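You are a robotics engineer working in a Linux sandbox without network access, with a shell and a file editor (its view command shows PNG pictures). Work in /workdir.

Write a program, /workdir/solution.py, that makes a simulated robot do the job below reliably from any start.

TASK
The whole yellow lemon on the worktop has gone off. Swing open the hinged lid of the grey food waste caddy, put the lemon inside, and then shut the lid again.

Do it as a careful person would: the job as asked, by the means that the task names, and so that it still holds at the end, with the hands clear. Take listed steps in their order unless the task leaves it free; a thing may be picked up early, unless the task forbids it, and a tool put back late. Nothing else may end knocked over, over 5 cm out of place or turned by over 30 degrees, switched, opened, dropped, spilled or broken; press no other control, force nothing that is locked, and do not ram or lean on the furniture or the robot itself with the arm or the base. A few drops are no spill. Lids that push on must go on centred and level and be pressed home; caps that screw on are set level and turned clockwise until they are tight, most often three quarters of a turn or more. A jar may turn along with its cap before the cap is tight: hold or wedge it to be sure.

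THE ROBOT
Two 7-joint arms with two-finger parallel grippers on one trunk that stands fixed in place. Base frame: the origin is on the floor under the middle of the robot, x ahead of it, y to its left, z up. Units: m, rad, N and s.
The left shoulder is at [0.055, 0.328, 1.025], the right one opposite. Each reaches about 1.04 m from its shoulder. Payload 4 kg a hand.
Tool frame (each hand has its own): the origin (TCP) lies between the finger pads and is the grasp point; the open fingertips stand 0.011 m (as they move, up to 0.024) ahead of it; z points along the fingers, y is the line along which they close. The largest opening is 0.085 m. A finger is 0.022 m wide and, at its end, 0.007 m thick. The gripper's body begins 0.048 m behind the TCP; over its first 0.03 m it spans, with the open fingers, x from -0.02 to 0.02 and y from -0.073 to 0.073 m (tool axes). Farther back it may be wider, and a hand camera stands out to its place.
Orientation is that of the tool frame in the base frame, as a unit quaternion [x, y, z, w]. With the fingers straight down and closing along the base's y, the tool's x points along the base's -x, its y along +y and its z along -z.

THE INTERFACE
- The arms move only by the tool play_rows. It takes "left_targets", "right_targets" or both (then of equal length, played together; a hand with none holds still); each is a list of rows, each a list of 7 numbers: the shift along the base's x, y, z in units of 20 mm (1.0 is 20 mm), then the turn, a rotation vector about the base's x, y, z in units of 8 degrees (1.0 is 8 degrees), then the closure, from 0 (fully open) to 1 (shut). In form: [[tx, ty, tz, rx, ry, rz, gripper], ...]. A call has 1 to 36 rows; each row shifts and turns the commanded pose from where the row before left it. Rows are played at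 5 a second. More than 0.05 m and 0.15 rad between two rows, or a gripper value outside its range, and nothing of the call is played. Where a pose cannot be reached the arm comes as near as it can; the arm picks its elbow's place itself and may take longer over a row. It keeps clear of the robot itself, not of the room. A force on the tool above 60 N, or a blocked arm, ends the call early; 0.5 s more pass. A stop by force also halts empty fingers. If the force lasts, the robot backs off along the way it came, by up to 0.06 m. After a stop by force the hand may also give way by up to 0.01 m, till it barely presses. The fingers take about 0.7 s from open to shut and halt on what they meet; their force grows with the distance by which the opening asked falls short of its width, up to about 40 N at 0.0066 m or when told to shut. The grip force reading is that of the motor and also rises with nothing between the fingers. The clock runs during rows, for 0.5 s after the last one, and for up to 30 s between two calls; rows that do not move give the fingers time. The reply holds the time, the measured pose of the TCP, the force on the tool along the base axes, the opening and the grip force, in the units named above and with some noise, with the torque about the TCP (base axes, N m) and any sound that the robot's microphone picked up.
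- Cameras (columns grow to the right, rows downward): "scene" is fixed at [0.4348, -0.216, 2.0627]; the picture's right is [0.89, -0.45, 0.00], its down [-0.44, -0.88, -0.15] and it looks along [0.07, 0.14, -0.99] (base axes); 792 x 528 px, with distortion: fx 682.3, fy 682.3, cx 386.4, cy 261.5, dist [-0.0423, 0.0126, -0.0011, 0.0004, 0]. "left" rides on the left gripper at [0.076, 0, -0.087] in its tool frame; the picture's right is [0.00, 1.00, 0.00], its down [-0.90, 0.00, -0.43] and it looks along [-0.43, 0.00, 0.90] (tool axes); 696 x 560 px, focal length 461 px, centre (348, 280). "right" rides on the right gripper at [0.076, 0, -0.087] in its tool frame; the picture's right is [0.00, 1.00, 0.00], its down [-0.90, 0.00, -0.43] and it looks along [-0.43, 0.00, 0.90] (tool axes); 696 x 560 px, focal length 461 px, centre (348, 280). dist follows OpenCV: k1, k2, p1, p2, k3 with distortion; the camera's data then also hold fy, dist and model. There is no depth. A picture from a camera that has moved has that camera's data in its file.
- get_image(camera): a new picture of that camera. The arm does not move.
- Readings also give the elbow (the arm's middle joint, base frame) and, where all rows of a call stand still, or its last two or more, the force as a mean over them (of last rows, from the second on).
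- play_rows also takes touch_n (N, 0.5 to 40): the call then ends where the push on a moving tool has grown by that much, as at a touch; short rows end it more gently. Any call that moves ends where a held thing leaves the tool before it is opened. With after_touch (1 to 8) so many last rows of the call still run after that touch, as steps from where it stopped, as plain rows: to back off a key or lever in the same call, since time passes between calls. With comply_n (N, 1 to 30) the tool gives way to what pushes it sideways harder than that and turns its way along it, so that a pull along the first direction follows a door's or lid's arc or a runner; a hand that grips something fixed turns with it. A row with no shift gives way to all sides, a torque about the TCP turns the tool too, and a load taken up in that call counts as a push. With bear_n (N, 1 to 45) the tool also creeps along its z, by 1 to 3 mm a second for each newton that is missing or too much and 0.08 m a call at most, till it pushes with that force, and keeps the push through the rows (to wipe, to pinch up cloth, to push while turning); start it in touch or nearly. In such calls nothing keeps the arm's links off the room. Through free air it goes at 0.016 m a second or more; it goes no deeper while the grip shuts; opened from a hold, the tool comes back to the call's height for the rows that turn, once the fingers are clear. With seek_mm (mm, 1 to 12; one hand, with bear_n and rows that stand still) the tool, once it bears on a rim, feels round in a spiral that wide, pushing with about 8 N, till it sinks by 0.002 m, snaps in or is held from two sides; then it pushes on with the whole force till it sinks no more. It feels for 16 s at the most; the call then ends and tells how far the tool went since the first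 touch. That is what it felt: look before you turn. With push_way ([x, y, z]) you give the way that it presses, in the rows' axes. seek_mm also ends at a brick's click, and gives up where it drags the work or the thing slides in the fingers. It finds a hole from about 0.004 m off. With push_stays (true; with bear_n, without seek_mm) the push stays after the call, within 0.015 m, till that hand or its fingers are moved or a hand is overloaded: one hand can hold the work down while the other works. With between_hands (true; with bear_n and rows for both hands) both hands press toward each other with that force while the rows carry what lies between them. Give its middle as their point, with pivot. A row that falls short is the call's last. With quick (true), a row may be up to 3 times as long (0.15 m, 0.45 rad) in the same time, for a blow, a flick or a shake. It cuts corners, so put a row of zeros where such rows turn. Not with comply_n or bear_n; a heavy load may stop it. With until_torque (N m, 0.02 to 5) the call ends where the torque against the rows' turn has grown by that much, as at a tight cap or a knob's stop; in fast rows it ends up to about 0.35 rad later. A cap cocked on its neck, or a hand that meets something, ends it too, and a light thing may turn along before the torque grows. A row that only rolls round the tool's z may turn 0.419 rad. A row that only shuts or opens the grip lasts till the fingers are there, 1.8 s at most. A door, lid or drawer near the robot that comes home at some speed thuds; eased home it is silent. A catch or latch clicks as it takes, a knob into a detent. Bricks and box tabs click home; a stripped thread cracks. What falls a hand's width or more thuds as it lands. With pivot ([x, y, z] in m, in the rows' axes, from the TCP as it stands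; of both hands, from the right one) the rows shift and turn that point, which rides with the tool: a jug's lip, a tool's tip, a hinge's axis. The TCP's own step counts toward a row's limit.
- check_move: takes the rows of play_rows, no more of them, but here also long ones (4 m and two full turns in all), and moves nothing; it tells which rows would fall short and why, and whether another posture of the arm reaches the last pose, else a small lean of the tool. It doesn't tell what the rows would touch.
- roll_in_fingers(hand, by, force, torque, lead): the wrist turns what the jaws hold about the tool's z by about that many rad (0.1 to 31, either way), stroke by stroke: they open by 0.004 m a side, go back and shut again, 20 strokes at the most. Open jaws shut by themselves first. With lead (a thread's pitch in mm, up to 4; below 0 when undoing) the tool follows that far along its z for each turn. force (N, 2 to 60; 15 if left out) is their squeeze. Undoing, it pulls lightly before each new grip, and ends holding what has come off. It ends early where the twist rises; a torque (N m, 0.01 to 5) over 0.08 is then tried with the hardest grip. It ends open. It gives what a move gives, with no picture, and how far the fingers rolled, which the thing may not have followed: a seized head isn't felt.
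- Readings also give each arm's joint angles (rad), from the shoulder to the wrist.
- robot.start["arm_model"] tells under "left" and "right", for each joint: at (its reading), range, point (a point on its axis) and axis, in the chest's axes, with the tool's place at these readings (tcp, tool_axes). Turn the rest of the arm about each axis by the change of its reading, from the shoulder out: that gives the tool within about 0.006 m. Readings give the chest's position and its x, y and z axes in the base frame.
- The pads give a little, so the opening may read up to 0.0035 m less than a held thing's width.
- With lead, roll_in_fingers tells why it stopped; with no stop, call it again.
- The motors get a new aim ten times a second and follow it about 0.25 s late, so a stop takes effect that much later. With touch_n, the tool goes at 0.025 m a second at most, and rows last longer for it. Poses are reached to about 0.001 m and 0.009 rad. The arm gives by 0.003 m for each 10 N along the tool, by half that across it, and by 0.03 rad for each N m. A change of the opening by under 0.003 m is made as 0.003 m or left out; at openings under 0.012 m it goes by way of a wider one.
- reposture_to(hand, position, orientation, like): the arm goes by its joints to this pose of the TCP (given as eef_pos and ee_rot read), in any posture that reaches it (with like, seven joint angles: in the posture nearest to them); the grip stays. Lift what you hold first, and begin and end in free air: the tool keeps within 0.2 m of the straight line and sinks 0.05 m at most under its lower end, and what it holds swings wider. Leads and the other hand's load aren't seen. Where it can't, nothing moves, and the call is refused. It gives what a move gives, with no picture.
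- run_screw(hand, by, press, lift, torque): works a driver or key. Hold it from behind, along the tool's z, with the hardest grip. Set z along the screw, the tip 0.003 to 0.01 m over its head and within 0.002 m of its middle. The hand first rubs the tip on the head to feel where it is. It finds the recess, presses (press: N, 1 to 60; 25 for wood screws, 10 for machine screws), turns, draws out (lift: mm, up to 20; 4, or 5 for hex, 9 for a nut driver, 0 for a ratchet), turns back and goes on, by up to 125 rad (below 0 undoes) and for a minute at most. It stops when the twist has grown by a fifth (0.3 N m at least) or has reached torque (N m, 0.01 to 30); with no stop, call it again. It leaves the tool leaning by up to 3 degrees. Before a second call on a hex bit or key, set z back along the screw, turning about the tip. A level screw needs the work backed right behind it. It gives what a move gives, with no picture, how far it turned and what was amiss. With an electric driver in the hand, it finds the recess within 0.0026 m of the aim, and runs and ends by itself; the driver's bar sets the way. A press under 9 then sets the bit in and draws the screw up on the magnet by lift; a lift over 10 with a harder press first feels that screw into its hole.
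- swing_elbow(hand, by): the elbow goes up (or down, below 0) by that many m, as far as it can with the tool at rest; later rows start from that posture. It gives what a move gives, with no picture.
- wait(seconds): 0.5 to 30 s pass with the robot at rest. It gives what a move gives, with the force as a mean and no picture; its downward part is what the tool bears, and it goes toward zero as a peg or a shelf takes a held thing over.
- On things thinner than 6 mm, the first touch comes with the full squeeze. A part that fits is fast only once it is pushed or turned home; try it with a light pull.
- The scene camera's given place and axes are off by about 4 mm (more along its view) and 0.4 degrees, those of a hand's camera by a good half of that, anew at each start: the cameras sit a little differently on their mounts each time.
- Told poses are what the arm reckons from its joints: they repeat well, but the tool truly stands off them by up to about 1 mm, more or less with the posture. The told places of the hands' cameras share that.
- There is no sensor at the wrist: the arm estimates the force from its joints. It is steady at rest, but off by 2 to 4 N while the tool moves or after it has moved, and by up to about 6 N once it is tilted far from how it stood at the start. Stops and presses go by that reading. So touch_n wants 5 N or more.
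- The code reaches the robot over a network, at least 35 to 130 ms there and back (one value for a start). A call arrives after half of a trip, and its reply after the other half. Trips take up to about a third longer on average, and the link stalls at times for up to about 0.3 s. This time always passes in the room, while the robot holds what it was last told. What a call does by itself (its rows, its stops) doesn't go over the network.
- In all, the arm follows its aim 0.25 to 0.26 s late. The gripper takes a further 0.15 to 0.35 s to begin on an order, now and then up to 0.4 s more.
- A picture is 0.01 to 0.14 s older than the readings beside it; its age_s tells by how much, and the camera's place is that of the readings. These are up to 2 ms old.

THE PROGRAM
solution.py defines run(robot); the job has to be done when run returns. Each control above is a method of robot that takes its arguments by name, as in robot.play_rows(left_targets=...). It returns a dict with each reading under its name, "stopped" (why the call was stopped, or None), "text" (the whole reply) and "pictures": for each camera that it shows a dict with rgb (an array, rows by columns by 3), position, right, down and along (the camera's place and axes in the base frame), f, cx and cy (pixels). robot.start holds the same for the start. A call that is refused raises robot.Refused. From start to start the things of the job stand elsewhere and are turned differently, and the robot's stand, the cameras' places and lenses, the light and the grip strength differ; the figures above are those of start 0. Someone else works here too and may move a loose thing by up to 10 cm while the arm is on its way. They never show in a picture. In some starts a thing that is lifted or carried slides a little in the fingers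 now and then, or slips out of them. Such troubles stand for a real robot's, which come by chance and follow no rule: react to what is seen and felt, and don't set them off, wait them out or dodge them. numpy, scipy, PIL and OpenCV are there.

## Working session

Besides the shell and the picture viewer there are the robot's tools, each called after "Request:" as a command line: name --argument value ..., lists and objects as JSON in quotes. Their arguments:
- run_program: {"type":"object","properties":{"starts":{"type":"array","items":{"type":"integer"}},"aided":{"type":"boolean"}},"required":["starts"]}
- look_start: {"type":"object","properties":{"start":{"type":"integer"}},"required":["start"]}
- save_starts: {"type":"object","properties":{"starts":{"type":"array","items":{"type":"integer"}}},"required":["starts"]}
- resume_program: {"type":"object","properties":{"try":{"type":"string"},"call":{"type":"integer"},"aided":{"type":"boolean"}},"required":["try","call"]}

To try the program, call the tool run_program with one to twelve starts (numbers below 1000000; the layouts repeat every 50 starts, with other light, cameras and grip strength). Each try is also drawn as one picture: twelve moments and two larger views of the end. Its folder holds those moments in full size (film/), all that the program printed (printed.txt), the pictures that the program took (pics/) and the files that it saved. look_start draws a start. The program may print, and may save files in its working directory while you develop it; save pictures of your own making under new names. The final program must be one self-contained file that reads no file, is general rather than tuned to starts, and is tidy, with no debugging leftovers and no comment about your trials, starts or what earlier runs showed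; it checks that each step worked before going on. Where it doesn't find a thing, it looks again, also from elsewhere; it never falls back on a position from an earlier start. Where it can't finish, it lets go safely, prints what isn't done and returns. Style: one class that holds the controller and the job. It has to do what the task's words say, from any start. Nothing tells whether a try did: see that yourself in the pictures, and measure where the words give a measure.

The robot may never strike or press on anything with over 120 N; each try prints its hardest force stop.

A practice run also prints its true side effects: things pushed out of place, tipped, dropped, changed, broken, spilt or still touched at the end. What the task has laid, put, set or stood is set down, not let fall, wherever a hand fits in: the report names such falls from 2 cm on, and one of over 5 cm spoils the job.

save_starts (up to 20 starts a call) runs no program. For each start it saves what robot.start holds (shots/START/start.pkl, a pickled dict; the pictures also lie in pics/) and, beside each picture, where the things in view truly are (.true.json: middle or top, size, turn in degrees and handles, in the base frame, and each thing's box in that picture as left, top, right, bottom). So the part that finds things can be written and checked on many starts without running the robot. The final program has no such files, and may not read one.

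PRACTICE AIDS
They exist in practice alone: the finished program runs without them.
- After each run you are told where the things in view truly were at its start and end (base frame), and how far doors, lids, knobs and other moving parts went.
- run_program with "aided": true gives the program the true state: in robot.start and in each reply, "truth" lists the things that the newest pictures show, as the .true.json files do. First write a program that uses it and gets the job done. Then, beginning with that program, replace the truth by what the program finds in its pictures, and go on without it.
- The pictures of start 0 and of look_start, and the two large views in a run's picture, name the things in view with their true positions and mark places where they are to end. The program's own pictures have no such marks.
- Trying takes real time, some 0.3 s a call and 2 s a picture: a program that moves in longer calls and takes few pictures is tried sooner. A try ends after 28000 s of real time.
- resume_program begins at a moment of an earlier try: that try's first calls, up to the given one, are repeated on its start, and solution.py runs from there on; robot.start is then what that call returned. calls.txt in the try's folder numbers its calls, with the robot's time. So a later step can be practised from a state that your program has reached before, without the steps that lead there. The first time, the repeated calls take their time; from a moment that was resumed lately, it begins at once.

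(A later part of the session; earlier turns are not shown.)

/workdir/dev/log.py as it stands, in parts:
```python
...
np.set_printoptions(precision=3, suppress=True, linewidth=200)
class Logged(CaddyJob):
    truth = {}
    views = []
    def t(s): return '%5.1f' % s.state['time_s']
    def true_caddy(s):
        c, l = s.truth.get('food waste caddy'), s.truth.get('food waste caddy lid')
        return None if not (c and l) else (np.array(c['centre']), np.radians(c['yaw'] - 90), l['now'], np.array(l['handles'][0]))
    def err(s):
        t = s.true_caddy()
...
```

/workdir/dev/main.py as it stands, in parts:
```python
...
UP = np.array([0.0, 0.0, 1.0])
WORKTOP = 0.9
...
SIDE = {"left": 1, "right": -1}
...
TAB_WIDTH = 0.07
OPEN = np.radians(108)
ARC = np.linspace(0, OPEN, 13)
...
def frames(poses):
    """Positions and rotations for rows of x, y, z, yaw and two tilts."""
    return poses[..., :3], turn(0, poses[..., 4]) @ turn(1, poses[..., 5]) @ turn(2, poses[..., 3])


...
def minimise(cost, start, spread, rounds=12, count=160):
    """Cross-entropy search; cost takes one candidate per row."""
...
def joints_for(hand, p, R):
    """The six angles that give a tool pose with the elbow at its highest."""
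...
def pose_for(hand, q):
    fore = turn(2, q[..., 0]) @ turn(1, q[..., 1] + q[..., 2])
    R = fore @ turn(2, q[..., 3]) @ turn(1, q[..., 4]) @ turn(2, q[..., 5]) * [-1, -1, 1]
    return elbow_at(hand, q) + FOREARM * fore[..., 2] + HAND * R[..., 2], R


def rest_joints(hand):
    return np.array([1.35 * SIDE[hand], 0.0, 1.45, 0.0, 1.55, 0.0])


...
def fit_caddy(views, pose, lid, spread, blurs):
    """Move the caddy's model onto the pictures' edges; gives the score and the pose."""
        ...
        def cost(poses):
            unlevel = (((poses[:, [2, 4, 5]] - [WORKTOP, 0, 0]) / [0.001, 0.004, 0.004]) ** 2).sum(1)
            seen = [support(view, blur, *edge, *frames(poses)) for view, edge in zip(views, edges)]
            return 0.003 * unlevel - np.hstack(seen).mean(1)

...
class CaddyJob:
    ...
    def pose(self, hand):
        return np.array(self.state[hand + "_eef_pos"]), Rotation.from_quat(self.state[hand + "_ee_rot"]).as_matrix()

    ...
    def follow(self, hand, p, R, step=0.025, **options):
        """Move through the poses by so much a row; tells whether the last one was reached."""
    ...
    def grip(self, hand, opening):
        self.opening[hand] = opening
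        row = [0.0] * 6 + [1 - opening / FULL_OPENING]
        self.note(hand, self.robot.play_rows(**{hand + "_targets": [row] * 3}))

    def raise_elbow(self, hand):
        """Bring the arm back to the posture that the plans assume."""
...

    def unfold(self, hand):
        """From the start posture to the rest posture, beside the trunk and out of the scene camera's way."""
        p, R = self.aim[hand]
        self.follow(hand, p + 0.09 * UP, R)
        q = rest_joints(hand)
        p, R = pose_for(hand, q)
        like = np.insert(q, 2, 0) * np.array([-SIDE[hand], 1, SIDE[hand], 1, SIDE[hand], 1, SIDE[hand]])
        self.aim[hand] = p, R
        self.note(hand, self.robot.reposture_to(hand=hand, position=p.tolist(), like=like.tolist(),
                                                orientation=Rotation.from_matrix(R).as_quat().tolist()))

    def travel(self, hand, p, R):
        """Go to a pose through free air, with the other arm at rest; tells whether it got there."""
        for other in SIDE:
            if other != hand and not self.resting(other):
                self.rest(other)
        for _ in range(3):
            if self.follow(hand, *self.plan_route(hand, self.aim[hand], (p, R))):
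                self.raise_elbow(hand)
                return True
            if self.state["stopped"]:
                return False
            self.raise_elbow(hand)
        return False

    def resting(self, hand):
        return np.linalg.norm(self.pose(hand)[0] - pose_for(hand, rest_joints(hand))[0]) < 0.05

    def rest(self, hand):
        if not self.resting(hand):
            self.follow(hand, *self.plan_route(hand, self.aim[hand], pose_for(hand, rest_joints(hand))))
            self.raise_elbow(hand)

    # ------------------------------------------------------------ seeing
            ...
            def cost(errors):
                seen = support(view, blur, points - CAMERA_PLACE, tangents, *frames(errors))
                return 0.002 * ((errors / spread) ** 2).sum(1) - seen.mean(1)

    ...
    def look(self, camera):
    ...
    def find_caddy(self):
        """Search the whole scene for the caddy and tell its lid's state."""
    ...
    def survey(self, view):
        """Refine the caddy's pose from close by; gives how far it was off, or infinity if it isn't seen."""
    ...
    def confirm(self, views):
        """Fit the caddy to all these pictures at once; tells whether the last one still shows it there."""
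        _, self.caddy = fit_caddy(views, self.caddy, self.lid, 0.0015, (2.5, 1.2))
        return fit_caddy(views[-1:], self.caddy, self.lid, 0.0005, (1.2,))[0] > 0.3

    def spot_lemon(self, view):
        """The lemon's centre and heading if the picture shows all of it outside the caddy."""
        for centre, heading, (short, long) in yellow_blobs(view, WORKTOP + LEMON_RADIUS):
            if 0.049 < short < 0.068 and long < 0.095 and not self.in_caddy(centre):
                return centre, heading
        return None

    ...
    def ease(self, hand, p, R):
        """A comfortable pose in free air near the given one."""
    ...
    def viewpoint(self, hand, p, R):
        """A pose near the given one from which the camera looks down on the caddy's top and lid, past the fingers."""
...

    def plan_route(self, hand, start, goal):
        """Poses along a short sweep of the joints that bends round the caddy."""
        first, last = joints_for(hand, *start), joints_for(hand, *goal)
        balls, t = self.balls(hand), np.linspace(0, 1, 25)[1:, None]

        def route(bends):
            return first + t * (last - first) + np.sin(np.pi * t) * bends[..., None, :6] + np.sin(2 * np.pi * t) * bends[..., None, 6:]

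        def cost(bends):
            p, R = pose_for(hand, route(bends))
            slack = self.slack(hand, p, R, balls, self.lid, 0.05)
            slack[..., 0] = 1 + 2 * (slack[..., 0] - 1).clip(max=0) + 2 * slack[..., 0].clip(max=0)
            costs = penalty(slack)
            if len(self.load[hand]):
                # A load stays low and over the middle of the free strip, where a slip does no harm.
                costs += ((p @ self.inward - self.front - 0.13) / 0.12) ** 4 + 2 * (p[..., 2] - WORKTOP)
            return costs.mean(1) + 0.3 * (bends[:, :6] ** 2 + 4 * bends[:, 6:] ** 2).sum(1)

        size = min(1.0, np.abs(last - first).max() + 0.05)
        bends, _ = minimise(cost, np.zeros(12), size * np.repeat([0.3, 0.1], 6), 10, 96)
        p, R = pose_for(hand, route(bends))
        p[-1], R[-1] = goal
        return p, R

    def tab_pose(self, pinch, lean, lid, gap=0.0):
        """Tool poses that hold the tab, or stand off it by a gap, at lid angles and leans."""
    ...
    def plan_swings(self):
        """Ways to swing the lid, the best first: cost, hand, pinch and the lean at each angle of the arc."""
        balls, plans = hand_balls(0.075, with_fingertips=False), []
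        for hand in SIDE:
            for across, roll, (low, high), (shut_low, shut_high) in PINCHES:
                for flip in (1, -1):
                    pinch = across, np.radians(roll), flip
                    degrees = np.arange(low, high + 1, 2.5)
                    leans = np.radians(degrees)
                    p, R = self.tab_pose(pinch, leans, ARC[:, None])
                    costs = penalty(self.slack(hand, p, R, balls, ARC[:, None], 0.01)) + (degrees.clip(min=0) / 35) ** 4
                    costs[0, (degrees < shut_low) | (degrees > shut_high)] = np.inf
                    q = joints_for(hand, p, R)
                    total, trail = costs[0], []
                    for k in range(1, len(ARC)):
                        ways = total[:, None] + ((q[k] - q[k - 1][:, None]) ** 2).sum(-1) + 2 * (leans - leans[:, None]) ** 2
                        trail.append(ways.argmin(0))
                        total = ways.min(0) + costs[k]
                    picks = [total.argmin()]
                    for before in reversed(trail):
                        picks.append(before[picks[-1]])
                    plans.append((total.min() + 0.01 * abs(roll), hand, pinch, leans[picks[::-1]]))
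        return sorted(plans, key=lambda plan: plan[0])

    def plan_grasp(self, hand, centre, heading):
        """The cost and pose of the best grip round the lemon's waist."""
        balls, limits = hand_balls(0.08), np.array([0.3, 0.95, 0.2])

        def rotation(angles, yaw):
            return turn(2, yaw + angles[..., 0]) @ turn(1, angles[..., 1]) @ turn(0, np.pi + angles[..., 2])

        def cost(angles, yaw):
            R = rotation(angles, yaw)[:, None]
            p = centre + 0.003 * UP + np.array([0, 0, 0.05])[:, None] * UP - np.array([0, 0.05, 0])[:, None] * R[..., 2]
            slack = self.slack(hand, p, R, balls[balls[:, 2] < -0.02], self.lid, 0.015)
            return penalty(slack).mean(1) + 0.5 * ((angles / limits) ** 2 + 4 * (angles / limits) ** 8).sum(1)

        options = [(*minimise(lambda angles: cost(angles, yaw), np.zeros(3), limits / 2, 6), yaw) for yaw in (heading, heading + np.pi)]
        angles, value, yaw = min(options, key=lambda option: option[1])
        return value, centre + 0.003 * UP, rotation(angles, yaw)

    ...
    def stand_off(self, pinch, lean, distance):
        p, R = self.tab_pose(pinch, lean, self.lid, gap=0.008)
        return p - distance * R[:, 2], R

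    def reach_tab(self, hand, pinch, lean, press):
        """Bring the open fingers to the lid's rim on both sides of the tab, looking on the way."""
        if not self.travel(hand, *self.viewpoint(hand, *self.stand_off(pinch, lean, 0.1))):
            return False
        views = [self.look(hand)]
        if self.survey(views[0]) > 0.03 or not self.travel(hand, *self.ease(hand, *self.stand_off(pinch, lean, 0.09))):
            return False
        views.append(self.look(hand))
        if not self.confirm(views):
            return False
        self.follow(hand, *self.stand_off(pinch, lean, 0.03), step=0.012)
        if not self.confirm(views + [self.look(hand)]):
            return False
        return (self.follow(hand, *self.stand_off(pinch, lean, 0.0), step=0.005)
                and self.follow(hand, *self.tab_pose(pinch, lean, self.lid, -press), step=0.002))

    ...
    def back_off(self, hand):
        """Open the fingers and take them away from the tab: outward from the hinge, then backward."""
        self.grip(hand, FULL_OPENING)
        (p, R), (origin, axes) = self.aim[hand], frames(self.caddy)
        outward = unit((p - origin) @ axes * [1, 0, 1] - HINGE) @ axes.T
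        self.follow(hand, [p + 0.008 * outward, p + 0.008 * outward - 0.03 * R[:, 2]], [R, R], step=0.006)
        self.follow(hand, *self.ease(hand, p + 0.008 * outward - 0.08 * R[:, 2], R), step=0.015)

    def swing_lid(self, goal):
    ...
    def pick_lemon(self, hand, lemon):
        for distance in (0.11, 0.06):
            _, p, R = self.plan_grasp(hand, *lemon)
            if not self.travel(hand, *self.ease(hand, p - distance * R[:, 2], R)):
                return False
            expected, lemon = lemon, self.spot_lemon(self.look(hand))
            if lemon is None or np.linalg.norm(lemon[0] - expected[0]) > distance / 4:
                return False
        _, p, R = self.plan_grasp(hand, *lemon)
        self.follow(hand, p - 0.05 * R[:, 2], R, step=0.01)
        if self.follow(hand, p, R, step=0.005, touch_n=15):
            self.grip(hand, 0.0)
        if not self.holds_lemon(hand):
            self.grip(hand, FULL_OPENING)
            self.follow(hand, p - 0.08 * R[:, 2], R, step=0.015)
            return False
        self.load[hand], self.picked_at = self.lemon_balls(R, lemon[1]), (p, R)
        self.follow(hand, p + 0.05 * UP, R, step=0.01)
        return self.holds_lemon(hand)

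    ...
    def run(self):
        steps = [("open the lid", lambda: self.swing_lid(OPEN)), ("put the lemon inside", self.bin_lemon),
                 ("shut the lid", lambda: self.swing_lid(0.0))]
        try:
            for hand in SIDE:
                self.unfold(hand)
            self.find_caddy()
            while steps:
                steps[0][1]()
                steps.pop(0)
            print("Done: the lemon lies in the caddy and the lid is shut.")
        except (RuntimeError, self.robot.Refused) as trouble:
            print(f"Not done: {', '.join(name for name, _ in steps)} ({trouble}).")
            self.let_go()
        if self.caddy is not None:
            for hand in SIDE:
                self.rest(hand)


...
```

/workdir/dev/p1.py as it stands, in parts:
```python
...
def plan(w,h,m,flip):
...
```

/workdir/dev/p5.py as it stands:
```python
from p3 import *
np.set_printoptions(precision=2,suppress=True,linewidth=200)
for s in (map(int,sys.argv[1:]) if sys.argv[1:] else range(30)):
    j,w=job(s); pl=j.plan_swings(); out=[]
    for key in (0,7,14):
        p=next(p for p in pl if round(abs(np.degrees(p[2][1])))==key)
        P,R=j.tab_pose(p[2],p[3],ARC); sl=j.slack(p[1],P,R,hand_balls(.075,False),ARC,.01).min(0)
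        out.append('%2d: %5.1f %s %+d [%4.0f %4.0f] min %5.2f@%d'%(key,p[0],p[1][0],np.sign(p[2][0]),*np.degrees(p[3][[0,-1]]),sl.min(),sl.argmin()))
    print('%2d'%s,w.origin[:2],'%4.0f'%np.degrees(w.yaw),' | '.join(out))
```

```bash
cd /workdir/dev; cp main.py main_v2.py; python3 - <<'E'
s=open('main.py').read()
def rep(a,b):
    global s
    assert s.count(a)==1,(a,s.count(a))
    s=s.replace(a,b)
# rolled pinches creep when they pivot
rep("""                        ways = total[:, None] + ((q[k] - q[k - 1][:, None]) ** 2).sum(-1) + 2 * (leans - leans[:, None]) ** 2
""","""                        ways = total[:, None] + ((q[k] - q[k - 1][:, None]) ** 2).sum(-1) + pivoting
""")
rep("""                    total, trail = costs[0], []
""","""                    # A rolled pinch creeps along the pads when it pivots on the tab.
                    pivoting = 2 * (leans - leans[:, None]) ** 2 + 0.3 * abs(roll) * np.abs(leans - leans[:, None])
                    total, trail = costs[0], []
""")
rep("total.min() + 0.01 * abs(roll)","total.min() + 0.05 * abs(roll)")
# confirm
rep("""        return fit_caddy(views[-1:], self.caddy, self.lid, 0.0005, (1.2,))[0] > 0.3
""","""        before, now = (fit_caddy([view], self.caddy, self.lid, 0.0005, (1.2,))[0] for view in views[-2:])
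        return now > max(0.5 * before, 0.17)
""")
# route from the measured roll
rep("""        first, last = joints_for(hand, *start), joints_for(hand, *goal)
""","""        first, last = joints_for(hand, *self.aim[hand]), joints_for(hand, *goal)
        first[5] += 2 * np.pi * round((SIDE[hand] * self.state[hand + "_joint angles"][6] - first[5]) / (2 * np.pi))
""")
rep("def plan_route(self, hand, start, goal):","def plan_route(self, hand, goal):")
rep("self.plan_route(hand, self.aim[hand], (p, R))","self.plan_route(hand, (p, R))")
rep("""        if not self.resting(hand):
            self.follow(hand, *self.plan_route(hand, self.aim[hand], pose_for(hand, rest_joints(hand))))
            self.raise_elbow(hand)
""","""        if self.resting(hand):
            return
        if self.follow(hand, *self.plan_route(hand, pose_for(hand, rest_joints(hand)))):
            self.raise_elbow(hand)
        else:
            self.unfold(hand, WORKTOP + 0.42)
""")
rep('''    def unfold(self, hand):
        """From the start posture to the rest posture, beside the trunk and out of the scene camera's way."""
        p, R = self.aim[hand]
        self.follow(hand, p + 0.09 * UP, R)
''','''    def unfold(self, hand, height):
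        """From any posture, by way of a height, to the rest posture: beside the trunk and out of the scene camera's way."""
        p, R = self.aim[hand]
        self.follow(hand, p + max(height - p[2], 0.01) * UP, R)
''')
rep("                self.unfold(hand)\n","                self.unfold(hand, WORKTOP + 0.32)\n")
# keep the grasp's side between looks
rep('''    def plan_grasp(self, hand, centre, heading):
        """The cost and pose of the best grip round the lemon's waist."""
''','''    def plan_grasp(self, hand, centre, heading, like=None):
        """The cost and pose of the best grip round the lemon's waist; if given, with the hand turned like an earlier one."""
''')
rep("""        options = [(*minimise(lambda angles: cost(angles, yaw), np.zeros(3), limits / 2, 6), yaw) for yaw in (heading, heading + np.pi)]
""","""        yaws = [heading, heading + np.pi]
        if like is not None:
            yaws = [max(yaws, key=lambda yaw: np.trace(rotation(np.zeros(3), yaw) @ like.T))]
        options = [(*minimise(lambda angles: cost(angles, yaw), np.zeros(3), limits / 2, 6), yaw) for yaw in yaws]
""")
rep("""        for distance in (0.11, 0.06):
            _, p, R = self.plan_grasp(hand, *lemon)
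            if not self.travel(hand, *self.ease(hand, p - distance * R[:, 2], R)):
                return False
            expected, lemon = lemon, self.spot_lemon(self.look(hand))
            if lemon is None or np.linalg.norm(lemon[0] - expected[0]) > distance / 4:
                return False
        _, p, R = self.plan_grasp(hand, *lemon)
""","""        _, p, R = self.plan_grasp(hand, *lemon)
        for distance in (0.11, 0.06):
            if not self.travel(hand, *self.ease(hand, p - distance * R[:, 2], R)):
                return False
            expected, lemon = lemon, self.spot_lemon(self.look(hand))
            if lemon is None or np.linalg.norm(lemon[0] - expected[0]) > distance / 4 or abs(np.sin(lemon[1] - expected[1])) > 0.5:
                return False
            _, p, R = self.plan_grasp(hand, *lemon, like=R)
""")
rep("""        return (self.follow(hand, *self.stand_off(pinch, lean, 0.0), step=0.005)
""","""        return (self.follow(hand, *self.stand_off(pinch, lean, 0.0), step=0.005, touch_n=15)
""")
open('main.py','w').write(s)
E
python3 p5.py
```

```text
 0 [ 0.58 -0.19]   28  0:   0.6 r -1 [  12  -70] min  1.00@1 |  7:   2.9 r -1 [  12  -25] min  0.87@1 | 14:   4.0 r -1 [  12  -10] min  0.44@2
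 1 [ 0.71 -0.32]  -83  0:  47.8 r -1 [  30   28] min -0.18@1 |  7:   5.9 r -1 [  25   20] min  0.53@1 | 14:   1.5 r -1 [  12   12] min  0.83@5
 2 [0.65 0.06]  -93  0:   0.7 r +1 [ -90 -190] min  0.97@1 |  7:   2.1 l -1 [  22   10] min  0.59@1 | 14:   1.6 l -1 [  10   10] min  0.58@1
 3 [ 0.6  -0.21] -155  0:   0.9 r +1 [ -45 -162] min  1.19@4 |  7: 1447.0 r -1 [  -2   30] min -6.32@1 | 14: 1200.5 r -1 [  -2   30] min -4.87@1
 4 [ 0.66 -0.24] -135  0:   0.7 r +1 [ -90 -188] min  1.27@3 |  7: 1254.0 r -1 [  -2   30] min -5.36@1 | 14: 930.1 r -1 [  -2   30] min -4.45@1
 5 [ 0.58 -0.31]  -59  0:   0.5 r -1 [   7  -45] min  0.81@5 |  7:   1.1 r -1 [  -2   -2] min  0.74@5 | 14:   1.5 r -1 [  -2   -2] min  0.89@5
 6 [ 0.61 -0.36]  143  0:   0.8 r +1 [ -78 -182] min  0.92@2 |  7: 941.9 r -1 [  -2   30] min -3.73@1 | 14: 721.1 r -1 [  -2   30] min -3.26@1
 7 [ 0.42 -0.53]   54  0:   2.8 r -1 [   7  -22] min  0.16@5 |  7:   2.5 r -1 [  -2   -2] min  0.22@5 | 14:   2.3 r -1 [  -2   -2] min  0.36@5
 8 [ 0.68 -0.26] -160  0:   0.9 r +1 [ -45 -165] min  1.17@4 |  7: 2007.6 r -1 [  -2   30] min -8.18@0 | 14: 1753.7 r -1 [  -2   30] min -7.35@1
 9 [ 0.67 -0.41]  -83  0:   2.7 r -1 [  28    0] min  0.59@1 |  7:   1.3 r -1 [  12   10] min  0.67@5 | 14:   1.2 r -1 [   2    2] min  0.87@5
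10 [ 0.62 -0.09]  143  0:   0.6 r +1 [ -90 -178] min  1.19@5 |  7: 1249.4 r -1 [  -2   30] min -7.47@0 | 14: 841.7 r -1 [  -2   30] min -5.04@0
11 [ 0.57 -0.12] -139  0:   0.9 r +1 [ -45 -162] min  1.60@4 |  7: 570.2 l -1 [  30   30] min -1.70@0 | 14: 190.1 l -1 [  25   30] min -0.76@1
12 [ 0.59 -0.25]  -62  0:   0.7 r -1 [   7  -25] min  0.60@5 |  7:   1.1 r -1 [  -2   -2] min  0.63@5 | 14:   1.4 r -1 [  -2   -2] min  0.78@5
13 [ 0.63 -0.2 ]   48  0:   0.7 r -1 [  20  -60] min  0.91@1 |  7:   2.5 r -1 [  15   -2] min  0.77@7 | 14:   3.6 r -1 [  10   -2] min  0.63@2
14 [ 0.56 -0.28]  -91  0:   1.2 r +1 [ -65 -155] min  0.69@5 |  7:   3.5 r -1 [   7    7] min  0.26@5 | 14:   2.7 r -1 [   0    0] min  0.37@5
15 [ 0.56 -0.26]  -68  0:   1.2 r -1 [  10  -22] min  0.43@5 |  7:   1.4 r -1 [  -2   -2] min  0.49@5 | 14:   1.5 r -1 [  -2   -2] min  0.64@5
16 [ 0.65 -0.07]    9  0:   1.4 r -1 [  28  -60] min  0.63@1 |  7:   4.2 r -1 [  30  -12] min  0.70@1 | 14:   5.7 l -1 [  30   10] min  0.39@1
17 [ 0.64 -0.15]  -12  0:   0.9 r -1 [  22  -60] min  0.72@1 |  7:   3.0 r -1 [  20  -10] min  0.84@1 | 14:   4.6 r -1 [  28   12] min  0.46@1
18 [ 0.61 -0.2 ]  -75  0:   4.2 r -1 [  12   18] min  0.37@5 |  7:   1.8 r -1 [   7    7] min  0.48@5 | 14:   1.5 r -1 [  -2   -2] min  0.62@5
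19 [ 0.58 -0.26]  -74  0:   1.8 r -1 [  10  -10] min  0.35@5 |  7:   1.5 r -1 [  -2   -2] min  0.46@5 | 14:   1.5 r -1 [  -2   -2] min  0.61@5
20 [ 0.65 -0.12]  -49  0:   2.1 r -1 [  28  -15] min  0.51@1 |  7:   1.5 r -1 [  18   10] min  0.70@1 | 14:   1.4 r -1 [   7    7] min  0.87@1
21 [ 0.64 -0.15]  -42  0:   0.8 r -1 [  22  -32] min  0.71@1 |  7:   1.4 r -1 [  15   10] min  0.78@5 | 14:   1.6 r -1 [   7    7] min  0.96@5
22 [0.61 0.01]  162  0:   0.6 r +1 [ -90 -180] min  1.43@5 |  7: 1958.3 r -1 [  -2   30] min -11.51@0 | 14: 1547.5 r -1 [  -2   30] min -9.88@0
23 [ 0.71 -0.22] -155  0:   0.9 r +1 [ -48 -168] min  1.02@1 |  7: 2296.5 r -1 [  -2   30] min -9.56@0 | 14: 1987.2 r -1 [  -2   30] min -8.03@1
24 [ 0.66 -0.24] -129  0:   0.7 r +1 [ -90 -180] min  1.48@3 |  7: 978.5 r -1 [  -2   30] min -4.51@1 | 14: 710.7 l -1 [  30   30] min -2.31@1
25 [ 0.56 -0.27]   24  0:   0.5 r -1 [   7  -75] min  1.05@1 |  7:   2.6 r -1 [   7  -20] min  0.78@2 | 14:   3.4 r -1 [   7   -7] min  0.51@2
26 [ 0.69 -0.22]    4  0:   1.2 r -1 [  28  -60] min  0.84@1 |  7:   4.2 r -1 [  25  -45] min  0.56@1 | 14:   6.2 r -1 [  28  -12] min  0.56@1
27 [ 0.65 -0.36]   83  0:   5.1 r -1 [  20   18] min  0.45@5 |  7:   1.5 r -1 [  10   10] min  0.54@5 | 14:   1.4 r -1 [  -2   -2] min  0.70@5
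28 [ 0.67 -0.29]   26  0:   0.9 r -1 [  22  -63] min  0.82@1 |  7:   3.2 r -1 [  25   -7] min  0.81@7 | 14:   4.7 r -1 [  25    5] min  0.47@7
29 [ 0.67 -0.31]  158  0:   0.9 r +1 [ -70 -188] min  0.98@2 |  7: 2425.1 r -1 [  -2   30] min -13.50@0 | 14: 2031.1 r -1 [  -2   30] min -11.69@0
```

```bash
cd /workdir/dev; python3 - <<'E'
s=open('log.py').read()
s=s.replace("class Logged(CaddyJob):","""_print = print
_log = open('log.txt', 'w')
def print(*a):
    _print(*a, file=_log, flush=True)
    if isinstance(a[0], str) and a[0].startswith(('Done', 'Not done', 'END')): _print(*a)
class Logged(CaddyJob):""",1)
open('log.py','w').write(s)
E
cat > diag.py <<'E'
class Diag(Logged):
    squeeze = 0.006
    def report(s, hand, planned):
        s.look('scene'); s.views.pop()
        c, l = s.truth['food waste caddy'], s.truth['food waste caddy lid']
        p, R = s.pose(hand); o, A = frames(s.caddy)
        if not hasattr(s, 'c0') or planned is None: s.c0 = c
        print(s.t(), 'plan %5.1f' % (planned or 0), 'lid %5.1f' % l['now'], 'caddy d', np.round((np.array(c['centre']) - s.c0['centre']) @ A * 1000), 'yaw %.1f' % (c['yaw'] - s.c0['yaw']), 'tilt', c.get('tilt'),
              'tab in tool', np.round((l['handles'][0] - p) @ R * 1000, 1), 'w', s.width(hand), s.state[hand + '_grasp_force'], 'F', np.array(s.state[hand + '_wrist_force']) @ A, 'T', np.array(s.state[hand + '_ft_torque']) @ A)
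    def swing_once(s, plan, goal, press):
        print(s.t(), 'SWING %.1f' % plan[0], plan[1], np.array(plan[2]), np.degrees(plan[3][::4]), 'squeeze', s.squeeze)
        _, hand, pinch, leans = plan
        arc, leans = (ARC, leans) if goal else (ARC[::-1], leans[::-1])
        width = TAB_WIDTH * np.cos(pinch[1])
        held = s.reach_tab(hand, pinch, leans[0], press)
        if held:
            s.report(hand, None)
            s.grip(hand, width - s.squeeze)
            s.report(hand, np.degrees(arc[0]))
            angles = np.clip(arc, np.radians(0.5), OPEN - np.radians(1.5))
            p, R = s.tab_pose(pinch, leans, angles, -press / 2)
            for k in range(2, 13, 2):
                held = s.follow(hand, p[k - 1:k + 1], R[k - 1:k + 1], step=0.01)
                s.report(hand, np.degrees(angles[k]))
                if not held: break
        if held: s.lid = goal
        s.back_off(hand); s.report(hand, -1)
        return held and s.travel(hand, *s.viewpoint(hand, *s.aim[hand])) and s.survey(s.look(hand)) < 0.03
def run(robot):
    j = Diag(robot); j.views = []; j.truth = {}
    for hand in SIDE: j.unfold(hand, 1.22)
    j.find_caddy()
    for j.squeeze in (0.006, 0.002):
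        j.swing_lid(OPEN); j.swing_lid(0.0)
E
cat main.py log.py diag.py > ../solution.py
```

```text
(no output)
```

Request:
run_program --starts '[7,16,29,1]' --aided true

```text
start 7: the program ran to its end; ended at 188 s after 137 calls; force stops 0; side effects: none; picture: runs/017_start7/film.png
truly, at the start (base frame, m): food waste caddy lid middle [0.424, -0.526, 1.096], turned to -0.0 degrees (shut 0.0, open 108.0); lemon middle [0.669, -0.226, 0.928]; food waste caddy middle [0.424, -0.527, 0.995], turned 144.0 degrees; food waste caddy handle middle [0.368, -0.602, 1.054], turned to -94.0 degrees (shut -94.0, open 94.0); sponge middle [0.414, -0.824, 0.914]; greasy plate middle [0.159, -1.036, 0.91], turned -135.0 degrees
truly, at the end (base frame, m): food waste caddy lid middle [0.457, -0.465, 1.095], turned to -0.0 degrees (shut 0.0, open 108.0); lemon middle [0.669, -0.226, 0.928]; food waste caddy middle [0.456, -0.466, 0.994], turned 146.0 degrees; food waste caddy handle middle [0.404, -0.543, 1.053], turned to -94.0 degrees (shut -94.0, open 94.0); pause button middle [0.789, -0.563, 1.177], slid to -0.0 (shut 0.003, open 0.0); spray rocker middle [0.786, -0.552, 1.151], turned to 0.0 degrees (shut 12.0, open 0.0); spray head middle [0.79, -0.572, 1.139], slid to -0.0 (shut 0.0, open 0.15)
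truly, parts that move: food waste caddy lid turns from 0 (shut) to 108 (open) degrees: -0 at the start, -0 to 108 on the way, -0 at the end; food waste caddy handle turns from -94 (shut) to 94 (open) degrees: -94 at the start, -94 to -94 on the way, -94 at the end; pause button slides from 3 (shut) to 0 (open) mm: -0 at the start, -0 to -0 on the way, -0 at the end; spray rocker turns from 12 (shut) to 0 (open) degrees: 0 at the start, 0 to 0 on the way, 0 at the end; spray head slides from 0 (shut) to 150 (open) mm: -0 at the start, -0 to -0 on the way, -0 at the end

start 16: the program ran to its end; ended at 360 s after 207 calls; force stops 0; side effects: none; picture: runs/017_start16/film.png
truly, at the start (base frame, m): food waste caddy lid middle [0.655, -0.069, 1.095], turned to -0.0 degrees (shut 0.0, open 108.0); lemon middle [0.683, 0.112, 0.928]; food waste caddy middle [0.654, -0.069, 0.994], turned 98.0 degrees; food waste caddy handle middle [0.561, -0.083, 1.053], turned to -94.0 degrees (shut -94.0, open 94.0)
truly, at the end (base frame, m): food waste caddy lid middle [0.711, -0.105, 1.095], turned to -0.0 degrees (shut 0.0, open 108.0); lemon middle [0.683, 0.112, 0.928]; food waste caddy middle [0.71, -0.105, 0.994], turned 92.0 degrees; food waste caddy handle middle [0.616, -0.109, 1.053], turned to -94.0 degrees (shut -94.0, open 94.0); spray rocker middle [0.997, 0.016, 1.151], turned to 0.0 degrees (shut 12.0, open 0.0); pause button middle [1.006, 0.01, 1.177], slid to -0.0 (shut 0.003, open 0.0); spray head middle [1.013, 0.004, 1.139], slid to -0.0 (shut 0.0, open 0.15)
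truly, parts that move: food waste caddy lid turns from 0 (shut) to 108 (open) degrees: -0 at the start, -0 to 108 on the way, -0 at the end; food waste caddy handle turns from -94 (shut) to 94 (open) degrees: -94 at the start, -94 to -94 on the way, -94 at the end; spray rocker turns from 12 (shut) to 0 (open) degrees: 0 at the start, 0 to 0 on the way, 0 at the end; pause button slides from 3 (shut) to 0 (open) mm: -0 at the start, -0 to -0 on the way, -0 at the end; spray head slides from 0 (shut) to 150 (open) mm: -0 at the start, -0 to -0 on the way, -0 at the end; tap spout turns from -29 (shut) to 75 (open) degrees: -29.3 at the start, -29.3 to -29.3 on the way, -29.3 at the end; tap temperature collar turns from 0 (shut) to 80 (open) degrees: 0 at the start, 0 to 0 on the way, 0 at the end; tap lever turns from 0 (shut) to 24 (open) degrees: 0 at the start, 0 to 0 on the way, 0 at the end

start 29: the program ran to its end; ended at 168 s after 121 calls; force stops 0; side effects: none; picture: runs/017_start29/film.png
truly, at the start (base frame, m): food waste caddy lid middle [0.664, -0.31, 1.095], turned to -0.0 degrees (shut 0.0, open 108.0); lemon middle [0.582, 0.191, 0.928]; food waste caddy middle [0.665, -0.31, 0.994], turned -112.0 degrees; food waste caddy handle middle [0.752, -0.346, 1.053], turned to -94.0 degrees (shut -94.0, open 94.0)
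truly, at the end (base frame, m): food waste caddy lid middle [0.673, -0.312, 1.095], turned to -0.0 degrees (shut 0.0, open 108.0); lemon middle [0.582, 0.191, 0.928]; food waste caddy middle [0.674, -0.312, 0.994], turned -112.0 degrees; food waste caddy handle middle [0.761, -0.347, 1.053], turned to -94.0 degrees (shut -94.0, open 94.0)
truly, parts that move: food waste caddy lid turns from 0 (shut) to 108 (open) degrees: -0 at the start, -0 to 108 on the way, -0 at the end; food waste caddy handle turns from -94 (shut) to 94 (open) degrees: -94 at the start, -94 to -94 on the way, -94 at the end

start 1: the program ran to its end; ended at 179 s after 122 calls; force stops 0; side effects: none; picture: runs/017_start1/film.png
truly, at the start (base frame, m): food waste caddy lid middle [0.71, -0.321, 1.095], turned to -0.0 degrees (shut 0.0, open 108.0); lemon middle [0.617, 0.178, 0.928]; food waste caddy middle [0.71, -0.32, 0.994], turned 7.0 degrees; food waste caddy handle middle [0.698, -0.227, 1.053], turned to -94.0 degrees (shut -94.0, open 94.0)
truly, at the end (base frame, m): food waste caddy lid middle [0.699, -0.3, 1.095], turned to -0.0 degrees (shut 0.0, open 108.0); lemon middle [0.617, 0.178, 0.928]; food waste caddy handle middle [0.686, -0.206, 1.053], turned to -94.0 degrees (shut -94.0, open 94.0)
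truly, parts that move: food waste caddy lid turns from 0 (shut) to 108 (open) degrees: -0 at the start, -0 to 108 on the way, -0 at the end; food waste caddy handle turns from -94 (shut) to 94 (open) degrees: -94 at the start, -94 to -94 on the way, -94 at the end
```

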